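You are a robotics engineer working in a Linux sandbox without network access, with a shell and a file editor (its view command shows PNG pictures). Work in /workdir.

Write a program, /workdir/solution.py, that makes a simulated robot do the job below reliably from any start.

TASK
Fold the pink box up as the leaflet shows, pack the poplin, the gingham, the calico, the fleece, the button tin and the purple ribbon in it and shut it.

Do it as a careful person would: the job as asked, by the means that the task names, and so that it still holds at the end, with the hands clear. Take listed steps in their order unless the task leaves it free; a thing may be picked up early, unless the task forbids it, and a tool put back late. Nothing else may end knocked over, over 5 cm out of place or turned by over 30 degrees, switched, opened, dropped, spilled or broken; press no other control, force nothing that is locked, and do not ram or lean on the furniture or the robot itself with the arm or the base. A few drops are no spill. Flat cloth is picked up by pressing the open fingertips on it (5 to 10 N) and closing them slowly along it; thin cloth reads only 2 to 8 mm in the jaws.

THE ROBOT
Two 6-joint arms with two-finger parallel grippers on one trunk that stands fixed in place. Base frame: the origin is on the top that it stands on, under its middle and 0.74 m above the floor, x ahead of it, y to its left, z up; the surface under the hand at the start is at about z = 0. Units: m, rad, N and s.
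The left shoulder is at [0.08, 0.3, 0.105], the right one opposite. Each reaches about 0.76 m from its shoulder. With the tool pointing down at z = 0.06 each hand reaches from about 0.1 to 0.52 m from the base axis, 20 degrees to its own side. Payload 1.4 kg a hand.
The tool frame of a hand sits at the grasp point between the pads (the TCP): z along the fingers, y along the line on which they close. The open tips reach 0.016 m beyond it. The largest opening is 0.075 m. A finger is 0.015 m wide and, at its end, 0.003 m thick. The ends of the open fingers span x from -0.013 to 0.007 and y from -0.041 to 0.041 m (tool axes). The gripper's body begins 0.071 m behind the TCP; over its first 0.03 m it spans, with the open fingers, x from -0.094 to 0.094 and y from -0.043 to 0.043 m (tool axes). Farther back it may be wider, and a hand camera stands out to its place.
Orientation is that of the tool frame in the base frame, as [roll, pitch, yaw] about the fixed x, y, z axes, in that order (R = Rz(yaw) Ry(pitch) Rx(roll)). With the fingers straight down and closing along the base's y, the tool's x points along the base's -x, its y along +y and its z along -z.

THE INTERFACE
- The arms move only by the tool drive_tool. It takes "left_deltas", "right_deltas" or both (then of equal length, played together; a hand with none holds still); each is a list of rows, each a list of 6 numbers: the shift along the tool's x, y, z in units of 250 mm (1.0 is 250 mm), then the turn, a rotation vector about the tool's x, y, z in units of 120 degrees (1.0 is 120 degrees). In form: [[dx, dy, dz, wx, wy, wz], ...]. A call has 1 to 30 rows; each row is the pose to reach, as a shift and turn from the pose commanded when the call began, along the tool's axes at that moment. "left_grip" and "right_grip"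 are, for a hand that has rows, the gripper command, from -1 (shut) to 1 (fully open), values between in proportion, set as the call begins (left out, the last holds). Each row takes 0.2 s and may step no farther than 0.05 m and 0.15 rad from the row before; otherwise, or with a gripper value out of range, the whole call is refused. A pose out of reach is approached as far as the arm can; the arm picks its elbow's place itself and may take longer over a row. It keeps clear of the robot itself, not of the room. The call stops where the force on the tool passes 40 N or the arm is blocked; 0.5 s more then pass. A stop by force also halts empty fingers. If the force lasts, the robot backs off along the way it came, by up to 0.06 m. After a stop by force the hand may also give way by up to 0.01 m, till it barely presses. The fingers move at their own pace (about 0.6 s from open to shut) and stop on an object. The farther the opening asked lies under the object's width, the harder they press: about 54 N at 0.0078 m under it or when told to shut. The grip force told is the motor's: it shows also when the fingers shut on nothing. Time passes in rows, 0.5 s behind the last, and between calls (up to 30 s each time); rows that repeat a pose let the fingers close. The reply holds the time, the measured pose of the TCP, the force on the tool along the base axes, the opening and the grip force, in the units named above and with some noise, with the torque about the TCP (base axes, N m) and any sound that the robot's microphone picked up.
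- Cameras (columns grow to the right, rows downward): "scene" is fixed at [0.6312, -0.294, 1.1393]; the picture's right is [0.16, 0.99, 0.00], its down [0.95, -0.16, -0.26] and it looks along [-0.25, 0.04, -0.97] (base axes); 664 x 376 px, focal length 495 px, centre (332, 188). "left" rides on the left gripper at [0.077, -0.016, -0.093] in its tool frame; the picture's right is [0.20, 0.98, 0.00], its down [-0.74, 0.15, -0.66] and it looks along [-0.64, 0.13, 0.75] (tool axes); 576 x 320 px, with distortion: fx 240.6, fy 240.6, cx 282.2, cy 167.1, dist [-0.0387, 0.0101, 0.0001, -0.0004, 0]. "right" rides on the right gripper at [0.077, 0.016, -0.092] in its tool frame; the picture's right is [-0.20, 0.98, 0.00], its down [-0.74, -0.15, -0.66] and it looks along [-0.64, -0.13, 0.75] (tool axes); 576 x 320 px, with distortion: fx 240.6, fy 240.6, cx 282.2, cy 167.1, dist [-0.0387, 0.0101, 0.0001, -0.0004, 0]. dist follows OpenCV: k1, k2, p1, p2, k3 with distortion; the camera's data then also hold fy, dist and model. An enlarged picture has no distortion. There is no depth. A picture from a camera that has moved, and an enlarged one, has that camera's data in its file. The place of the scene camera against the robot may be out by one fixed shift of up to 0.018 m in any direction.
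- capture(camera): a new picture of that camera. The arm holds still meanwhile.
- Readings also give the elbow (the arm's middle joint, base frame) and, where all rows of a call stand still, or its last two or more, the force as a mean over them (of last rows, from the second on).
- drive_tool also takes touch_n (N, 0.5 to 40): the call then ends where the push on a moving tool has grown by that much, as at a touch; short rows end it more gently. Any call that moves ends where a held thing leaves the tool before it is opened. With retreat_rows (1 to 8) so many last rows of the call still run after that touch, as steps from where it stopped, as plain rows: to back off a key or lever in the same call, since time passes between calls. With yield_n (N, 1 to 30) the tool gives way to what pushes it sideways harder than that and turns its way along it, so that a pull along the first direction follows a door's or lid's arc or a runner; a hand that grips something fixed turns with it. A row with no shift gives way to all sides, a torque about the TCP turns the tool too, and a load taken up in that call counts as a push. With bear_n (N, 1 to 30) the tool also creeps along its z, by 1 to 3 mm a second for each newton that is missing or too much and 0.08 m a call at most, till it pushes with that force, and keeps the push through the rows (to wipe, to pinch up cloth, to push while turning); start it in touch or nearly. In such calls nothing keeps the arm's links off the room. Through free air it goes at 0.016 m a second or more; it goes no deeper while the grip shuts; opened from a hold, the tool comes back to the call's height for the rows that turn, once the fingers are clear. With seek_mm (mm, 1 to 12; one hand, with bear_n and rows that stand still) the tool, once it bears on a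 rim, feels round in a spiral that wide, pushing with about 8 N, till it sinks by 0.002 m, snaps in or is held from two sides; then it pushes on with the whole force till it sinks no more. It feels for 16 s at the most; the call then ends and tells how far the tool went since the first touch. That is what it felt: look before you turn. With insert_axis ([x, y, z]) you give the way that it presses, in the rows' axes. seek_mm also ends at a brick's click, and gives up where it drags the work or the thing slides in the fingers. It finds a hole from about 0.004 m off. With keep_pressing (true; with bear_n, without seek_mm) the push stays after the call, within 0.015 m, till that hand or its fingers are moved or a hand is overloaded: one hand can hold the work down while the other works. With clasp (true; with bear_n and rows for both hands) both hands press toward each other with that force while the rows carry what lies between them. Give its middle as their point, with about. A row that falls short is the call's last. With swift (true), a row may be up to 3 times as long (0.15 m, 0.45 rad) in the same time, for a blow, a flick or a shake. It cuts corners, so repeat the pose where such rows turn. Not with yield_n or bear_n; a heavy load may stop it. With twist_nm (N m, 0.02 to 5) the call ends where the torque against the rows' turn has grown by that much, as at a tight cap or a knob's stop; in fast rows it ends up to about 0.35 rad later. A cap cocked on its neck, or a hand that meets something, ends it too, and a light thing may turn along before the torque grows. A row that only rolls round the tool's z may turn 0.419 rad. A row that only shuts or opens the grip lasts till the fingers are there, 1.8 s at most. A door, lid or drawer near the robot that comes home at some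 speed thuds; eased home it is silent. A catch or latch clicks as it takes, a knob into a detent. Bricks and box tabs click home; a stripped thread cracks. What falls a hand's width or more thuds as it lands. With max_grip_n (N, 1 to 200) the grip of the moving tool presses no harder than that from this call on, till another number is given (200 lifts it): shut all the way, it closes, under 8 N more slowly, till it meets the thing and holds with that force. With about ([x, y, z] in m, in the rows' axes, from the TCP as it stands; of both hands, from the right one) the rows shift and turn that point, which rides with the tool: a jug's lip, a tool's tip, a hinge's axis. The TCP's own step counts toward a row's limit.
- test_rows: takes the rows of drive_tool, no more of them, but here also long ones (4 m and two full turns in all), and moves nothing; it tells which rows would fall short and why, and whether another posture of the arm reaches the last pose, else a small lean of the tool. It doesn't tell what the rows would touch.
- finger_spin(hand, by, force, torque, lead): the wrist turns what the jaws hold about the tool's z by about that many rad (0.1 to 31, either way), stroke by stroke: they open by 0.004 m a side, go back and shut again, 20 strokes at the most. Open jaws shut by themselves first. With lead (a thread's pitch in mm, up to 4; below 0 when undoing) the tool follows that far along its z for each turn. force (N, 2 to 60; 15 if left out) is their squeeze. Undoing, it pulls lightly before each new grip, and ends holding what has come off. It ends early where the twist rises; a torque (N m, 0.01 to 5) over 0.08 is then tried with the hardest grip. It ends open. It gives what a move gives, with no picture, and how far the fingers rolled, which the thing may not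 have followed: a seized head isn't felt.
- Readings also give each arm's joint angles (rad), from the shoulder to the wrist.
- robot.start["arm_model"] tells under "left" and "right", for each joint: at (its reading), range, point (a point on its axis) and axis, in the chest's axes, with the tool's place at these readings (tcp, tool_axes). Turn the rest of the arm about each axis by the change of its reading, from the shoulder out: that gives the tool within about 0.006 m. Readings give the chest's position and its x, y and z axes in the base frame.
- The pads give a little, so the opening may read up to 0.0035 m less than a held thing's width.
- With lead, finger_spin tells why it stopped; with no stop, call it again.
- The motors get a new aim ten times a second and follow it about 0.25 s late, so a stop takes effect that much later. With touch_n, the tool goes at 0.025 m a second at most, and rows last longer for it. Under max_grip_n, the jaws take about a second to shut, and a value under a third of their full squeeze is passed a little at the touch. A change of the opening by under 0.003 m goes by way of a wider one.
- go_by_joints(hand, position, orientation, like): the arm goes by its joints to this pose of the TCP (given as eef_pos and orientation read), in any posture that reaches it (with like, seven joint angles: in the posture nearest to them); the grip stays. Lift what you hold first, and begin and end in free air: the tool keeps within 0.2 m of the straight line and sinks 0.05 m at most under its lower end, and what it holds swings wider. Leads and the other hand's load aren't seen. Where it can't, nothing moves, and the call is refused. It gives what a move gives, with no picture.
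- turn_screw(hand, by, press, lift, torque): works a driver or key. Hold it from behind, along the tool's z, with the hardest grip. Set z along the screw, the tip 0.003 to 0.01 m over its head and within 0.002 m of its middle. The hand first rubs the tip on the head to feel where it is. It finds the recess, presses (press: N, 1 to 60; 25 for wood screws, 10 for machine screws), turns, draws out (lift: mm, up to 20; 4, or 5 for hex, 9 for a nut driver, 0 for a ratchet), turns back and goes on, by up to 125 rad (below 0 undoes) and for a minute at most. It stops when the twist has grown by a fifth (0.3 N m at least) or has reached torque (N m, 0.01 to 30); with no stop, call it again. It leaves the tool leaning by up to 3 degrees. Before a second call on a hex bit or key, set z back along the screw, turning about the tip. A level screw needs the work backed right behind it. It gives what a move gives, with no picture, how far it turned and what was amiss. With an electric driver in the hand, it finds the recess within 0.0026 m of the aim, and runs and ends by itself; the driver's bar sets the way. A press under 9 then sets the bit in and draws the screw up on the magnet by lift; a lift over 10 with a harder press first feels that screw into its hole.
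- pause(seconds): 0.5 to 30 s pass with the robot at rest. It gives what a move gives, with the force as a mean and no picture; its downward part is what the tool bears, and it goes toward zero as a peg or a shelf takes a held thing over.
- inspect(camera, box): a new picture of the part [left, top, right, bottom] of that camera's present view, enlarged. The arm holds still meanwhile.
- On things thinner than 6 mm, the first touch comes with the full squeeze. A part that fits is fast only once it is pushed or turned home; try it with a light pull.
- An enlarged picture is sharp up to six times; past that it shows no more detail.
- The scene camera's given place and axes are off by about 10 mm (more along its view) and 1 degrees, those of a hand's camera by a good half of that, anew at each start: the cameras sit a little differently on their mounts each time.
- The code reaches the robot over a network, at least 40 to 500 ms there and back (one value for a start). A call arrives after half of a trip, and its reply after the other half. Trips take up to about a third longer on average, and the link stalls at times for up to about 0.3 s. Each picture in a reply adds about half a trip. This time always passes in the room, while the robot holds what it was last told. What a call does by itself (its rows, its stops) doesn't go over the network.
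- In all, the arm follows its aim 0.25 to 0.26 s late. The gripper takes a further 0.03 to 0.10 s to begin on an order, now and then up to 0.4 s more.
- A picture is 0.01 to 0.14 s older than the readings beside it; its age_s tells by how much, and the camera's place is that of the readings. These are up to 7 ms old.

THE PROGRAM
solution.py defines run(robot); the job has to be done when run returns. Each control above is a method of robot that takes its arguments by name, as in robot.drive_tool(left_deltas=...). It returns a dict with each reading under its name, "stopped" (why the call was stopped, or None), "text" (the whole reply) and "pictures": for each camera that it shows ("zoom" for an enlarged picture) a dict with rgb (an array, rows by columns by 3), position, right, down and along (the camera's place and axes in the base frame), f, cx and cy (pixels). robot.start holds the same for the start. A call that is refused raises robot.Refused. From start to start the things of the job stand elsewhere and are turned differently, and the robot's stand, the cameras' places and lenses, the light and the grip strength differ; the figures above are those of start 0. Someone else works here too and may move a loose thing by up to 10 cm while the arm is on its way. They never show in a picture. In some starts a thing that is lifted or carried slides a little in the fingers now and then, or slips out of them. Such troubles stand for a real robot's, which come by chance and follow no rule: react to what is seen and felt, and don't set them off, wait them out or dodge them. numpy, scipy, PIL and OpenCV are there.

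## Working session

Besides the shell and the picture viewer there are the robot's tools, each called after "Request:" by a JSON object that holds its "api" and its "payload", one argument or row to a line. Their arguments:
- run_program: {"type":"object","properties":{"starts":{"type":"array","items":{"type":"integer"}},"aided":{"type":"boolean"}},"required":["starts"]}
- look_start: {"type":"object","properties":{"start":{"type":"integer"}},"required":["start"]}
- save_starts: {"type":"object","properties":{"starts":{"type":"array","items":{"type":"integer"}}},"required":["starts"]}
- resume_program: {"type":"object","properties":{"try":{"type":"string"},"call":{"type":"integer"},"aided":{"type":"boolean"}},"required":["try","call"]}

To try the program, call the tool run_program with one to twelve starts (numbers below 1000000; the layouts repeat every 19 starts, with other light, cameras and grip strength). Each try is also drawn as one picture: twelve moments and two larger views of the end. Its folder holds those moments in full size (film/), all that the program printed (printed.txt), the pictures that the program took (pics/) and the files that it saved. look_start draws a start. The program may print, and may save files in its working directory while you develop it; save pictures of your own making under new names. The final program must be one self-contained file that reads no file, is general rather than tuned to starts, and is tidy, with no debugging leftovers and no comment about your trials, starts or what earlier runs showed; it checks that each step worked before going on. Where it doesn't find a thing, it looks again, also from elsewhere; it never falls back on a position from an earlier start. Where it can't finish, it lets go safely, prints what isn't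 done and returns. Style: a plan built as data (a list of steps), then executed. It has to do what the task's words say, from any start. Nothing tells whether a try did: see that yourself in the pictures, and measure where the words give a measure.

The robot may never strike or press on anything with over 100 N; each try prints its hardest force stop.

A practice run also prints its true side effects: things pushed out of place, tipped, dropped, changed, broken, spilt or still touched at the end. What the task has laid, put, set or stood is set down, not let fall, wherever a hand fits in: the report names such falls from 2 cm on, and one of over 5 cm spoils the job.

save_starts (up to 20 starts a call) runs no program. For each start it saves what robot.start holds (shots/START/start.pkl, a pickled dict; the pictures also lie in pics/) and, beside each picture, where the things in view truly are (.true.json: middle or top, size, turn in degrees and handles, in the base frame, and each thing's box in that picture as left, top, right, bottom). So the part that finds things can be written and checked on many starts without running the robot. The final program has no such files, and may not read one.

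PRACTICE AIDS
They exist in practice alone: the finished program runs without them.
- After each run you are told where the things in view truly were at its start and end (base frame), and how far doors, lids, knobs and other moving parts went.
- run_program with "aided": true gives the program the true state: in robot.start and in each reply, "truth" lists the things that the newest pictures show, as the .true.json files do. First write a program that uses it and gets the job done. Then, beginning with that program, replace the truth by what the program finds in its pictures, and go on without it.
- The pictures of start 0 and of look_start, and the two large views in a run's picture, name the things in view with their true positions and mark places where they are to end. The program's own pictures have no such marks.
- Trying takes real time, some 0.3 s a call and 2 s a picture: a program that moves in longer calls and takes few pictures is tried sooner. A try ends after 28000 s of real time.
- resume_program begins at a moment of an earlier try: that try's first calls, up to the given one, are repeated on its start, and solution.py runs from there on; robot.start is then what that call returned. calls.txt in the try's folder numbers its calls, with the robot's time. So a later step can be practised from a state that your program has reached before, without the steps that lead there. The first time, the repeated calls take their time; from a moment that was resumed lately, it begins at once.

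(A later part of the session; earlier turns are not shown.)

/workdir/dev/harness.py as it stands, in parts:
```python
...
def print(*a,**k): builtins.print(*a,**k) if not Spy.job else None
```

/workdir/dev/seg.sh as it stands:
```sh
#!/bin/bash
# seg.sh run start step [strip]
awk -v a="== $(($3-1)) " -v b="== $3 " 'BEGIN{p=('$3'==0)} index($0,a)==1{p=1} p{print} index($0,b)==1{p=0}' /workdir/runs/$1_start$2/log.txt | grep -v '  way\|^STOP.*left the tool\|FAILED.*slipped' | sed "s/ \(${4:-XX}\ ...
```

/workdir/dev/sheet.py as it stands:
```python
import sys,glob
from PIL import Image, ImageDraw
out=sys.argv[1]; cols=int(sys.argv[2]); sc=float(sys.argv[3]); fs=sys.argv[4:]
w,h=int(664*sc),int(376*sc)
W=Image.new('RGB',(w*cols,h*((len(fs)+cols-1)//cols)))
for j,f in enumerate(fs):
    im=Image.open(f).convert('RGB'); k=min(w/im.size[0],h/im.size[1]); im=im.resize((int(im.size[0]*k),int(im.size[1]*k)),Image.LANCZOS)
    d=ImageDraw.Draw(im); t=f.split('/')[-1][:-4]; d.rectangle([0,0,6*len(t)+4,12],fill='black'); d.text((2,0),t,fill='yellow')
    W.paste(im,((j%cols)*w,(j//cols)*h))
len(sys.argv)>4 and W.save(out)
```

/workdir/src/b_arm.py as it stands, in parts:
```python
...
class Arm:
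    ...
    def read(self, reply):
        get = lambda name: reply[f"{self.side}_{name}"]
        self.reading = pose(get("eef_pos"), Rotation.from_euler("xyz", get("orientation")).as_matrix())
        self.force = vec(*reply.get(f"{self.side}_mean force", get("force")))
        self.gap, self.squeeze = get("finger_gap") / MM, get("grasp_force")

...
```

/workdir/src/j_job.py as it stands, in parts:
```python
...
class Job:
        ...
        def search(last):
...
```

View /tmp/a.png

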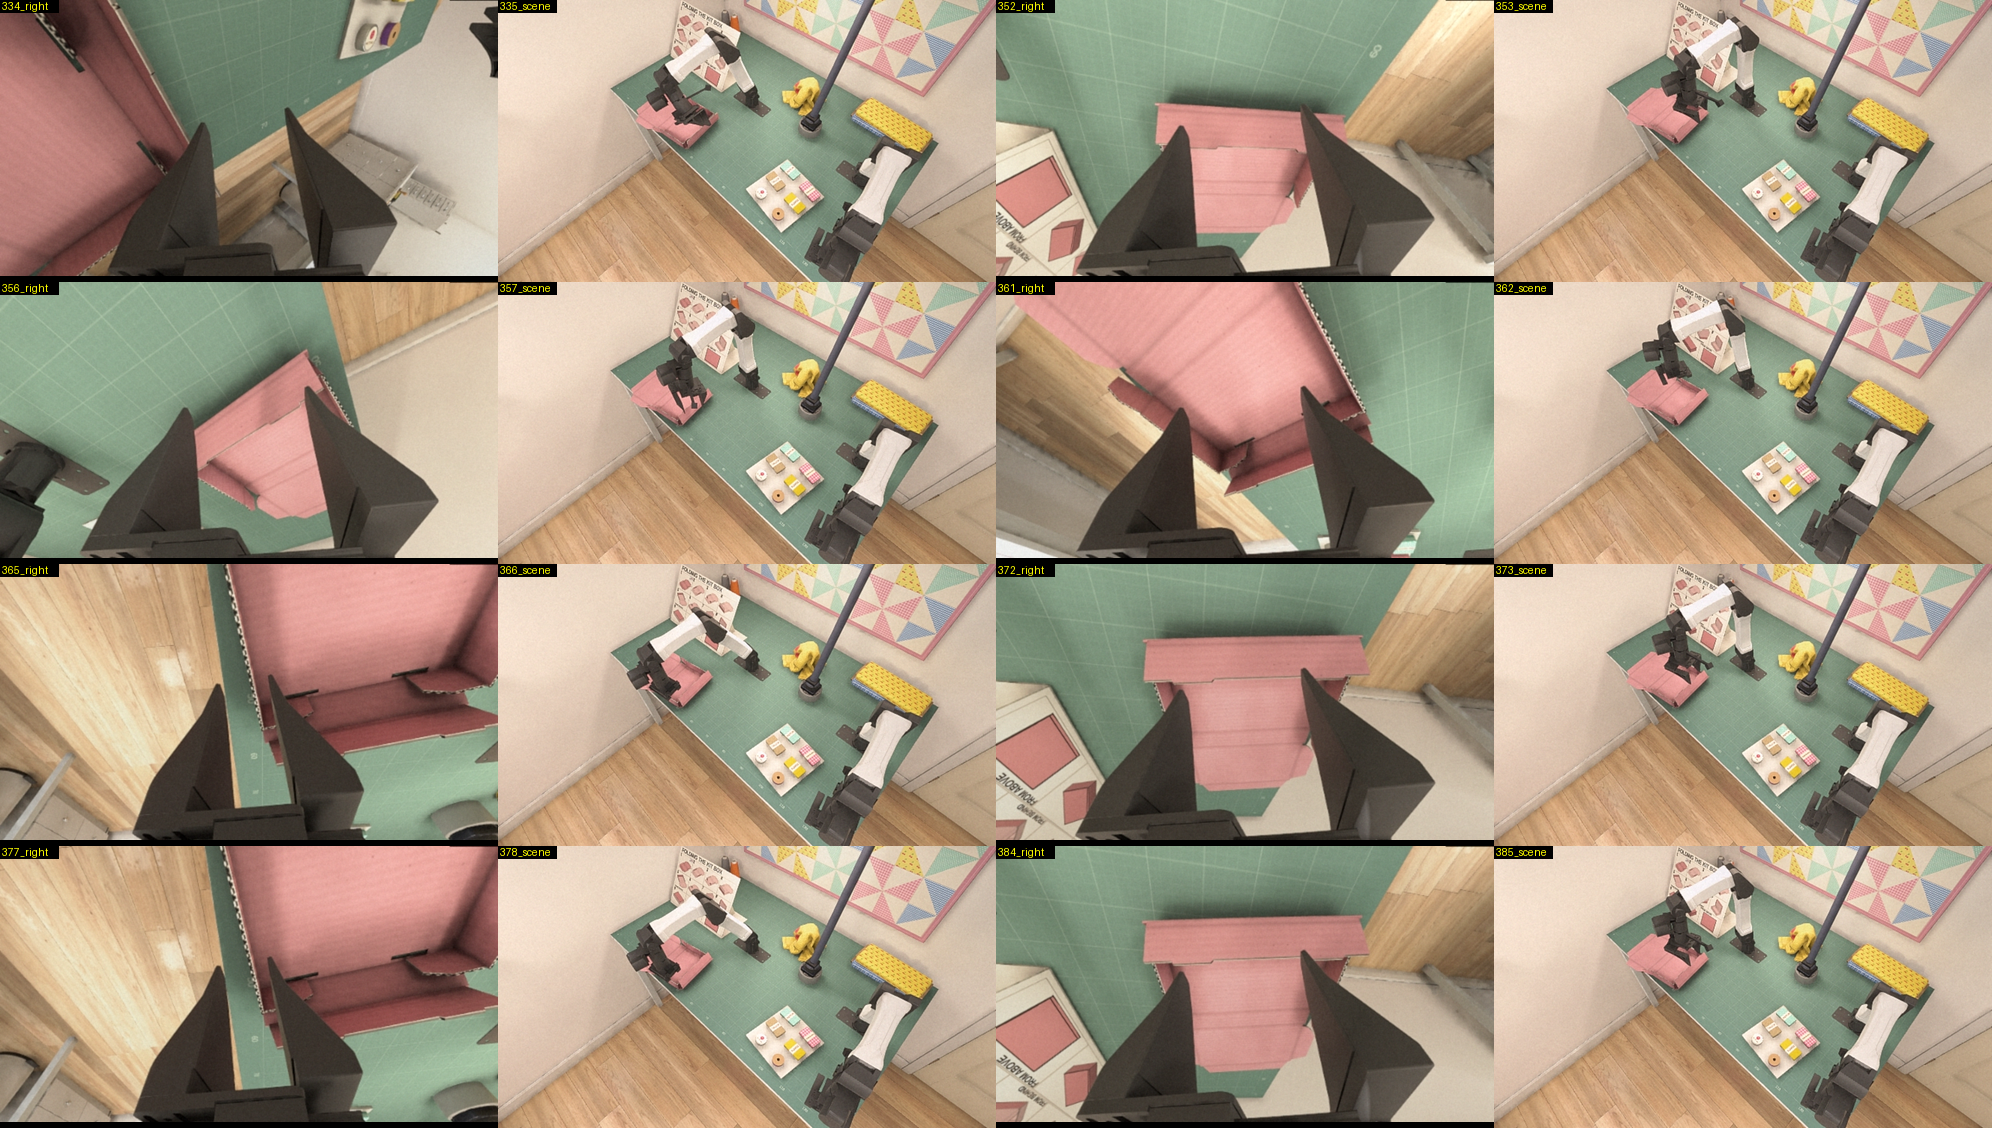

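View /tmp/b.png

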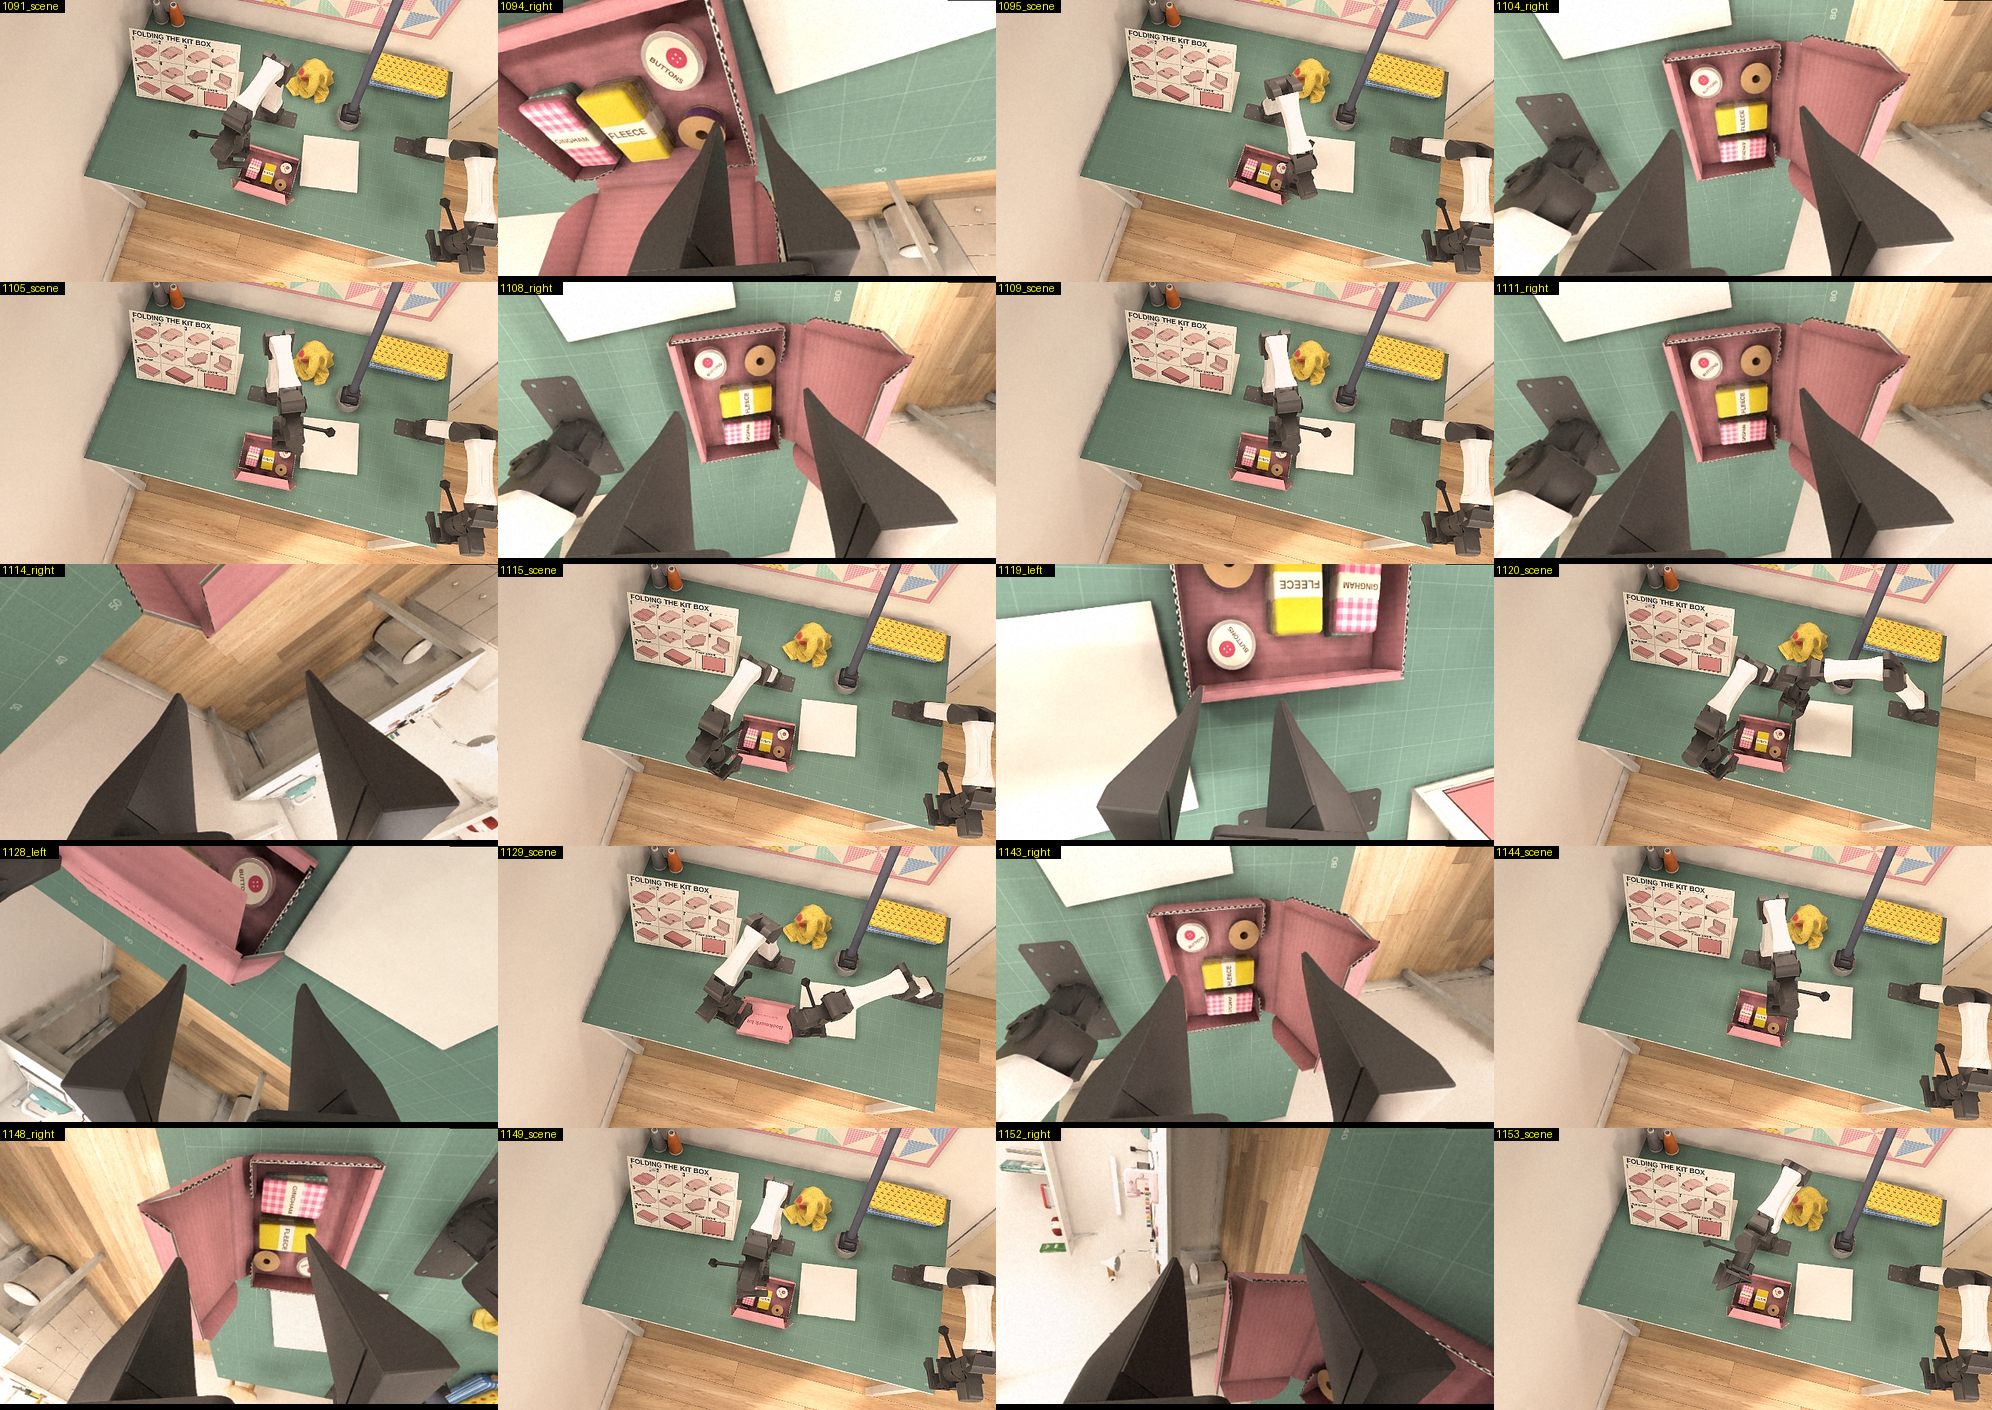

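View /tmp/c.png

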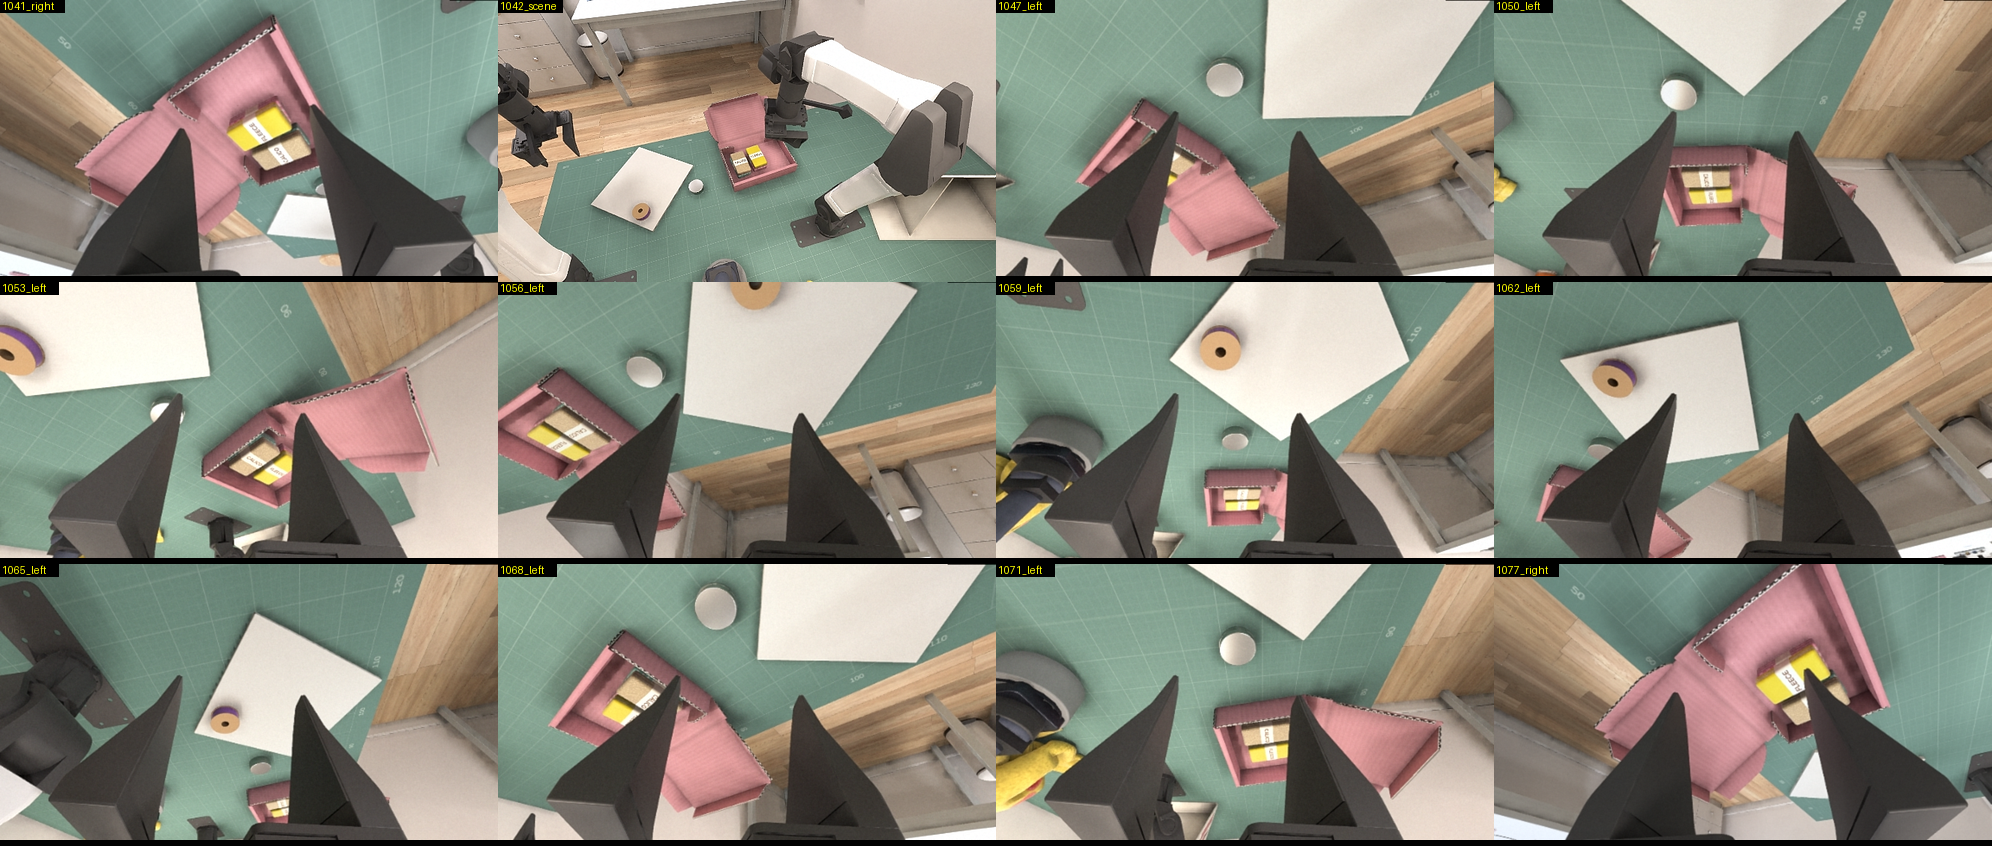

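```bash
cd /workdir; for d in runs/107_*; do echo $d $(stat -c %y $d/printed.txt | cut -c12-19) $(stat -c %y $d/pics/000_scene.png | cut -c12-19) $(stat -c %y $d/solution.py | cut -c12-19); done; P=runs/107_start218/pics; python3 dev/sheet.py /tmp/b.png 3 1 $(ls runs/107_start218/film/*.png | tail -n 6) $(ls $P | grep 'left.png' | sort -n | tail -n 12 | awk 'NR%2==0' | sed "s|^|$P/|"); ls $P | grep 'left.png' | sort -n | tail -n 12 | tr '\n' ' '; dev/seg.sh 105 47 23 'LS\|RS\|FW\|WT\|IW\|LFE\|RFE' | grep 'tuck_wings' | cut -c1-140; grep -l 'FAILED.*the lid stands' runs/09[5-9]*/log.txt runs/10*/log.txt
```

```text
runs/107_start212 21:57:59 00:00:00 21:26:13
runs/107_start213 21:43:04 00:00:00 21:26:14
runs/107_start214 21:57:41 00:00:00 21:26:32
runs/107_start215 22:06:46 00:00:00 21:26:12
runs/107_start216 22:02:09 00:00:00 21:26:30
runs/107_start217 22:00:38 00:00:00 21:26:52
runs/107_start218 22:21:46 00:00:00 21:26:30
runs/107_start219 22:00:11 00:00:00 21:26:13
runs/107_start220 21:58:23 00:00:00 21:26:54
runs/107_start221 21:59:34 00:00:00 21:26:49
runs/107_start222 22:01:18 00:00:00 21:26:50
runs/107_start223 22:10:59 00:00:00 21:26:29
771_left.png 781_left.png 849_left.png 858_left.png 929_left.png 938_left.png 986_left.png 995_left.png 1063_left.png 1072_left.png 1119_left.png 1128_left.png    . 776 tuck_wings l tip (-109 -10 116) lag (-1 -0 1) F (-5 -3 -2) gap 75.0/0.1 T[307 -260 -89.0 0] RBE90 LID49 LW50 RW50 FL90
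   . 781 tuck_wings l tip (-90 -11 91) lag (-0 -0 1) F (-3 -1 -2) gap 75.0/0.0 T[306 -260 -89.0 0] BW91 LID49 LW49 RW50 FL90
   . 782 tuck_wings l tip (-90 -10 93) lag (1 1 2) F (-1 -0 0) gap 75.0/0.2 T[306 -260 -89.0 0] BW91 LID48 LW49 RW50 FL90
   . 782 tuck_wings r tip (90 -7 92) lag (-0 3 -1) F (0 -0 1) gap 74.6/0.2 T[306 -260 -89.0 0] BW91 LID48 LW49 RW50 FL90
   . 783 tuck_wings l tip (-81 -7 95) lag (-3 2 0) F (-1 0 1) gap 75.0/0.0 T[306 -260 -89.0 0] BW91 LID46 LW50 RW51 FL90
   . 783 tuck_wings r tip (82 -6 95) lag (4 4 0) F (2 1 0) gap 74.8/0.8 T[306 -260 -89.0 0] BW91 LID46 LW50 RW51 FL90
   . 784 tuck_wings l tip (-80 -4 97) lag (-8 2 -5) F (-2 -1 -0) gap 75.0/0.1 T[305 -260 -89.0 0] BW90 LID43 LW53 RW56 FL90
   . 784 tuck_wings r tip (80 -4 98) lag (7 3 -3) F (2 -1 1) gap 74.8/0.7 T[305 -260 -89.0 0] BW90 LID43 LW53 RW56 FL90
   . 785 tuck_wings l tip (-75 -2 100) lag (-11 2 -7) F (-3 1 0) gap 75.0/0.0 T[304 -259 -89.0 0] BW89 LID41 LW66 RW65 FL90
   . 785 tuck_wings r tip (75 -3 102) lag (11 3 -4) F (1 1 -0) gap 75.0/1.7 T[304 -259 -89.0 0] BW89 LID41 LW66 RW65 FL90
   . 786 tuck_wings l tip (-70 -0 103) lag (-17 3 -6) F (-3 0 -2) gap 75.0/0.1 T[302 -259 -89.0 0] BW87 LID40 LW76 RW80 FL90
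   . 786 tuck_wings r tip (68 -0 105) lag (12 6 -2) F (3 1 1) gap 75.0/1.5 T[302 -259 -89.0 0] BW87 LID40 LW76 RW80 FL90
   . 787 tuck_wings l tip (-68 -0 104) lag (-22 4 -6) F (-5 0 -1) gap 75.0/0.4 T[302 -259 -89.0 0] BW87 LID40 LW78 RW87 FL90
   . 787 tuck_wings r tip (64 -0 105) lag (15 6 -2) F (4 0 -0) gap 75.0/1.4 T[302 -259 -89.0 0] BW87 LID40 LW78 RW87 FL90
   . 788 tuck_wings l tip (-65 -3 99) lag (-19 4 -7) F (-3 1 0) gap 75.0/0.2 T[302 -260 -89.0 0] BW87 LID43 LW84 RW93 FL90
   . 788 tuck_wings r tip (62 -4 101) lag (13 6 -2) F (4 1 1) gap 75.0/1.8 T[302 -260 -89.0 0] BW87 LID43 LW84 RW93 FL90
   . 789 tuck_wings l tip (-59 -25 62) lag (-1 -1 -3) F (1 1 1) gap 75.0/0.3 T[305 -263 -91.0 0] BW91 LID66 LW91 RW100 FL90
   . 789 tuck_wings r tip (60 -26 63) lag (1 -1 -0) F (1 0 0) gap 75.0/1.5 T[305 -263 -91.0 0] BW91 LID66 LW91 RW100 FL90
   . 790 tuck_wings l tip (-171 -20 108) lag (10 -0 3) F (1 1 -0) gap 75.0/0.0 T[300 -265 -86.0 0] BW90 LID57 LW86 RW86 FL90
   . 790 tuck_wings r tip (174 -20 106) lag (-7 0 1) F (1 -1 -0) gap 74.6/0.1 T[300 -265 -86.0 0] BW90 LID57 LW86 RW86 FL90
runs/096_start49/log.txt
runs/102_start47/log.txt
runs/103_start111/log.txt
runs/103_start116/log.txt
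runs/105_start203/log.txt
```

View /tmp/b.png

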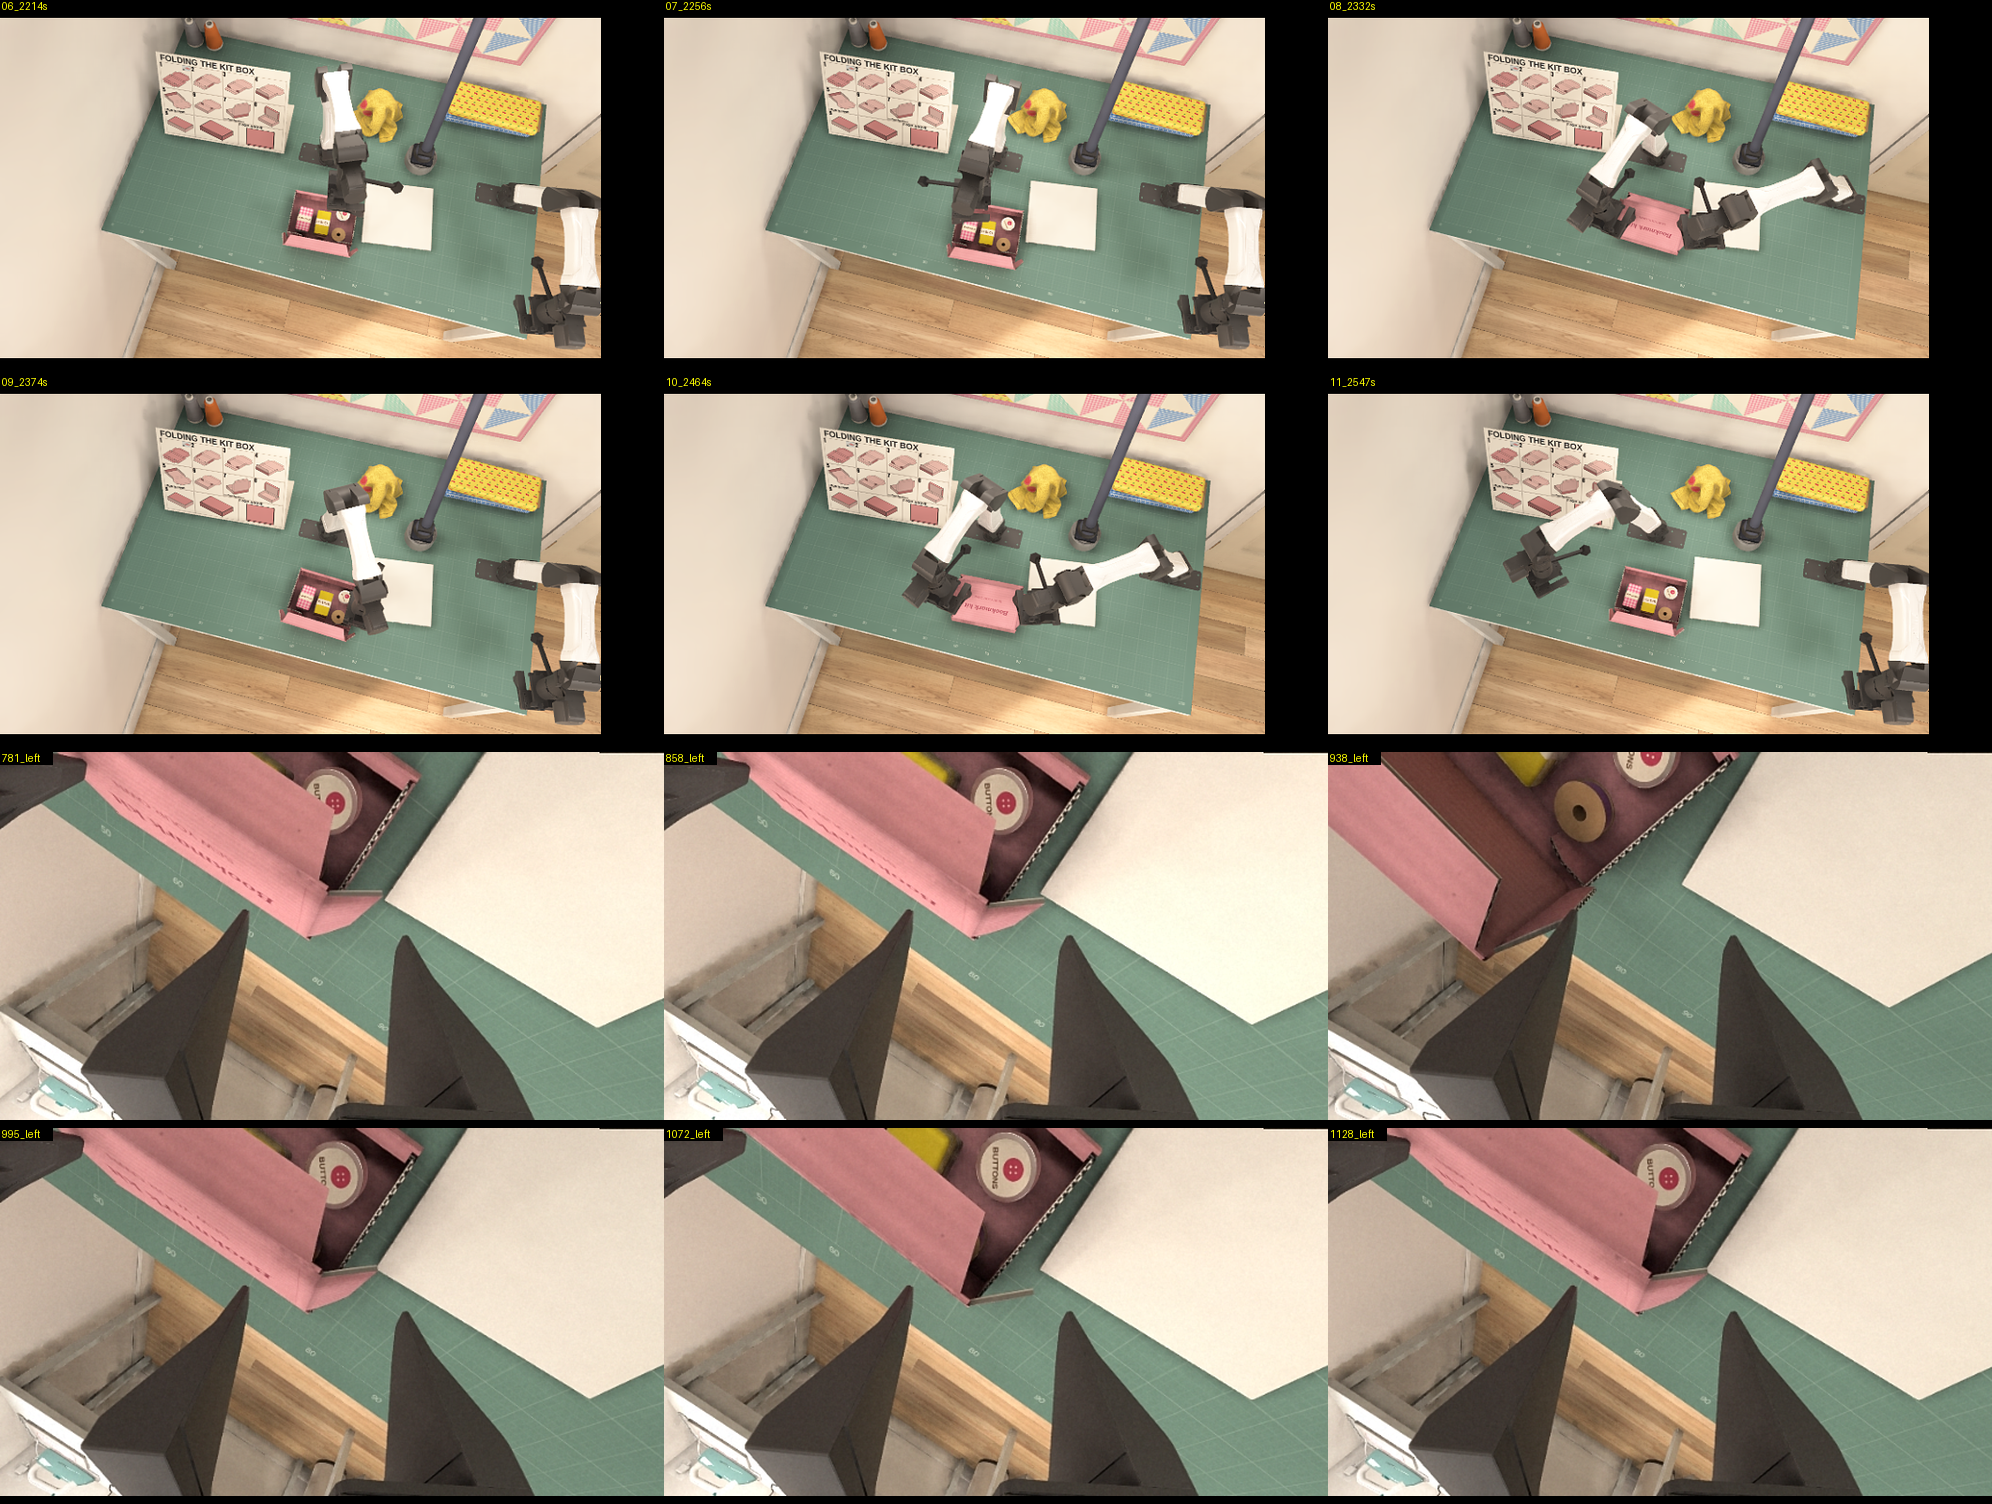

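```bash
cd /workdir; python3 - <<'E'
import glob,re
for f in sorted(glob.glob('runs/10[2356]_*/log.txt')):
    L=open(f).read().splitlines(); rows=[]
    for i,l in enumerate(L):
        if ' tuck_wings r tip' in l:
            g=lambda k:(re.search(r' '+k+r'(-?\d+)',l) or [0,'?'])[1]
            lx=re.search(r'tip \((\S+) (\S+) (\S+)\)',L[i-1]); rx=re.search(r'tip \((\S+) ',l)
            rows.append(f"{g('LW')}/{g('RW')}"+(f"[{lx[1] if lx else '?'},{rx[1]} L{g('LID')} y{re.search(r'T\[\S+ (\S+)',l)[1]}]" if len(rows) in(0,6,7) else ''))
            if len(rows)==9: print(f[5:-8],' '.join(rows[:1]+rows[5:]),'FAIL' if int(g('LID'))<45 else ''); rows=[]
E
```

```text
102_start111 46/46[-90,87 L42 y-185] 74/98 84/112[-60,59 L42 y-190] 89/109[-58,59 L60 y-192] 85/85 
102_start116 47/47[-87,89 L44 y-172] 73/90 76/90[-66,64 L44 y-174] 94/108[-56,58 L62 y-177] 86/86 
102_start120 48/48[-90,89 L49 y-180] 96/83 107/88[-59,59 L44 y-175] 104/86[-60,59 L65 y-175] 86/86 
102_start121 46/46[-91,88 L50 y-180] 91/82 98/85[-62,62 L46 y-176] 100/88[-61,59 L66 y-175] 86/86 
102_start122 48/48[-91,88 L49 y-167] 85/89 95/92[-60,62 L45 y-166] 97/99[-58,58 L65 y-167] 86/86 
102_start124 46/46[-90,89 L50 y-201] 87/91 91/91[-63,62 L45 y-198] 94/98[-59,59 L65 y-201] 86/86 
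102_start126 49/49[-88,87 L49 y-247] 82/86 96/88[-61,63 L43 y-246] 102/92[-59,59 L66 y-244] 86/86 
102_start128 47/47[-91,89 L49 y-175] 91/90 99/90[-59,62 L45 y-175] 100/91[-58,61 L66 y-175] 86/86 
102_start129 49/49[-90,88 L49 y-184] 87/91 94/92[-62,62 L44 y-184] 96/92[-60,61 L66 y-183] 86/86 
102_start131 45/45[-91,88 L51 y-217] 88/93 98/99[-59,59 L45 y-217] 96/97[-58,61 L65 y-218] 86/86 
102_start47 40/46[-91,89 L50 y-267] 70/95 75/106[-63,62 L46 y-275] 80/124[-58,56 L49 y-278] 37/69 FAIL
103_start111 49/48[-90,89 L49 y-190] 89/94 98/96[-60,60 L44 y-188] 99/92[-59,61 L64 y-188] 86/86 
103_start116 48/48[-89,89 L48 y-182] 87/80 106/83[-58,62 L45 y-177] 106/89[-58,59 L65 y-177] 86/86 
103_start132 48/48[-91,89 L49 y-186] 86/92 98/94[-60,61 L44 y-185] 96/93[-60,61 L66 y-185] 86/86 
103_start133 48/48[-89,89 L49 y-181] 93/83 101/86[-60,62 L44 y-178] 103/88[-60,60 L65 y-177] 86/86 
103_start134 49/49[-90,88 L48 y-208] 85/93 100/98[-58,59 L44 y-209] 96/94[-59,61 L65 y-209] 86/86 
103_start136 49/49[-90,89 L49 y-181] 97/82 105/84[-61,61 L44 y-176] 102/87[-60,59 L64 y-176] 86/86 
103_start137 48/48[-91,90 L49 y-187] 88/90 97/94[-60,60 L44 y-185] 98/90[-59,62 L66 y-185] 86/86 
103_start138 50/50[-91,89 L47 y-183] 81/89 87/92[-64,62 L43 y-182] 96/97[-59,60 L64 y-182] 86/86 
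103_start141 48/49[-90,89 L48 y-181] 76/89 78/90[-66,64 L44 y-180] 93/105[-56,58 L64 y-182] 86/86 
103_start144 48/48[-91,88 L49 y-197] 94/82 104/87[-60,60 L44 y-194] 103/88[-60,60 L65 y-193] 86/86 
105_start132 49/48[-91,89 L50 y-181] 97/85 108/86[-58,61 L44 y-177] 107/86[-59,60 L65 y-177] 87/86 
105_start139 47/48[-90,89 L47 y-184] 81/91 84/94[-64,62 L45 y-184] 91/106[-57,58 L65 y-187] 86/86 
105_start145 48/48[-90,87 L49 y-243] 100/80 107/89[-58,60 L44 y-240] 105/87[-59,61 L65 y-240] 86/86 
105_start148 48/48[-91,86 L50 y-178] 94/90 102/93[-59,60 L44 y-176] 99/91[-61,61 L65 y-176] 86/86 
105_start201 48/49[-89,89 L44 y-201] 75/91 83/106[-61,60 L43 y-204] 89/105[-58,60 L63 y-205] 86/86 
105_start203 48/48[-89,86 L44 y-205] 72/81 74/82[-70,66 L44 y-204] 97/104[-55,58 L63 y-207] 54/57 FAIL
105_start203 49/49[-89,87 L50 y-192] 80/96 83/100[-63,61 L51 y-193] 86/103[-58,60 L66 y-197] 86/86 
105_start206 48/48[-89,90 L49 y-187] 91/91 94/95[-62,60 L43 y-186] 98/90[-60,62 L65 y-187] 86/86 
105_start207 48/48[-89,90 L48 y-214] 85/87 101/90[-60,61 L44 y-211] 102/89[-59,61 L66 y-211] 86/86 
105_start208 48/48[-90,89 L41 y-188] 72/88 82/97[-64,62 L43 y-189] 96/108[-54,58 L60 y-192] 85/85 
105_start209 48/48[-90,89 L49 y-178] 94/85 105/86[-59,62 L45 y-175] 103/87[-59,61 L66 y-175] 86/86 
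105_start47 49/50[-90,90 L48 y-260] 78/87 84/93[-65,62 L43 y-260] 91/100[-59,60 L66 y-263] 86/86 
106_start132 49/49[-89,90 L49 y-187] 92/90 100/97[-59,59 L44 y-186] 101/94[-57,61 L66 y-187] 86/86 
106_start152 48/48[-89,88 L49 y-179] 102/78 108/83[-60,60 L44 y-171] 109/86[-58,58 L63 y-171] 86/86 
106_start153 48/48[-90,88 L49 y-211] 83/97 94/104[-59,59 L44 y-213] 93/102[-58,60 L65 y-215] 86/86 
106_start154 48/48[-91,88 L46 y-176] 75/87 77/87[-69,64 L45 y-173] 97/105[-55,58 L64 y-177] 86/86 
106_start156 48/48[-90,87 L50 y-184] 91/90 100/94[-59,60 L44 y-182] 100/90[-58,62 L65 y-183] 86/86 
106_start203 49/49[-90,88 L49 y-203] 84/88 96/88[-60,62 L43 y-201] 98/86[-60,62 L67 y-200] 86/86 
106_start206 50/50[-88,91 L48 y-192] 82/89 96/92[-59,63 L43 y-191] 98/95[-58,60 L65 y-191] 87/86 
106_start207 48/48[-90,89 L43 y-221] 73/93 83/110[-60,59 L43 y-225] 86/105[-59,61 L62 y-226] 86/86 
106_start208 49/49[-90,90 L48 y-188] 90/89 95/92[-62,61 L44 y-186] 100/96[-57,59 L64 y-187] 86/86 
```

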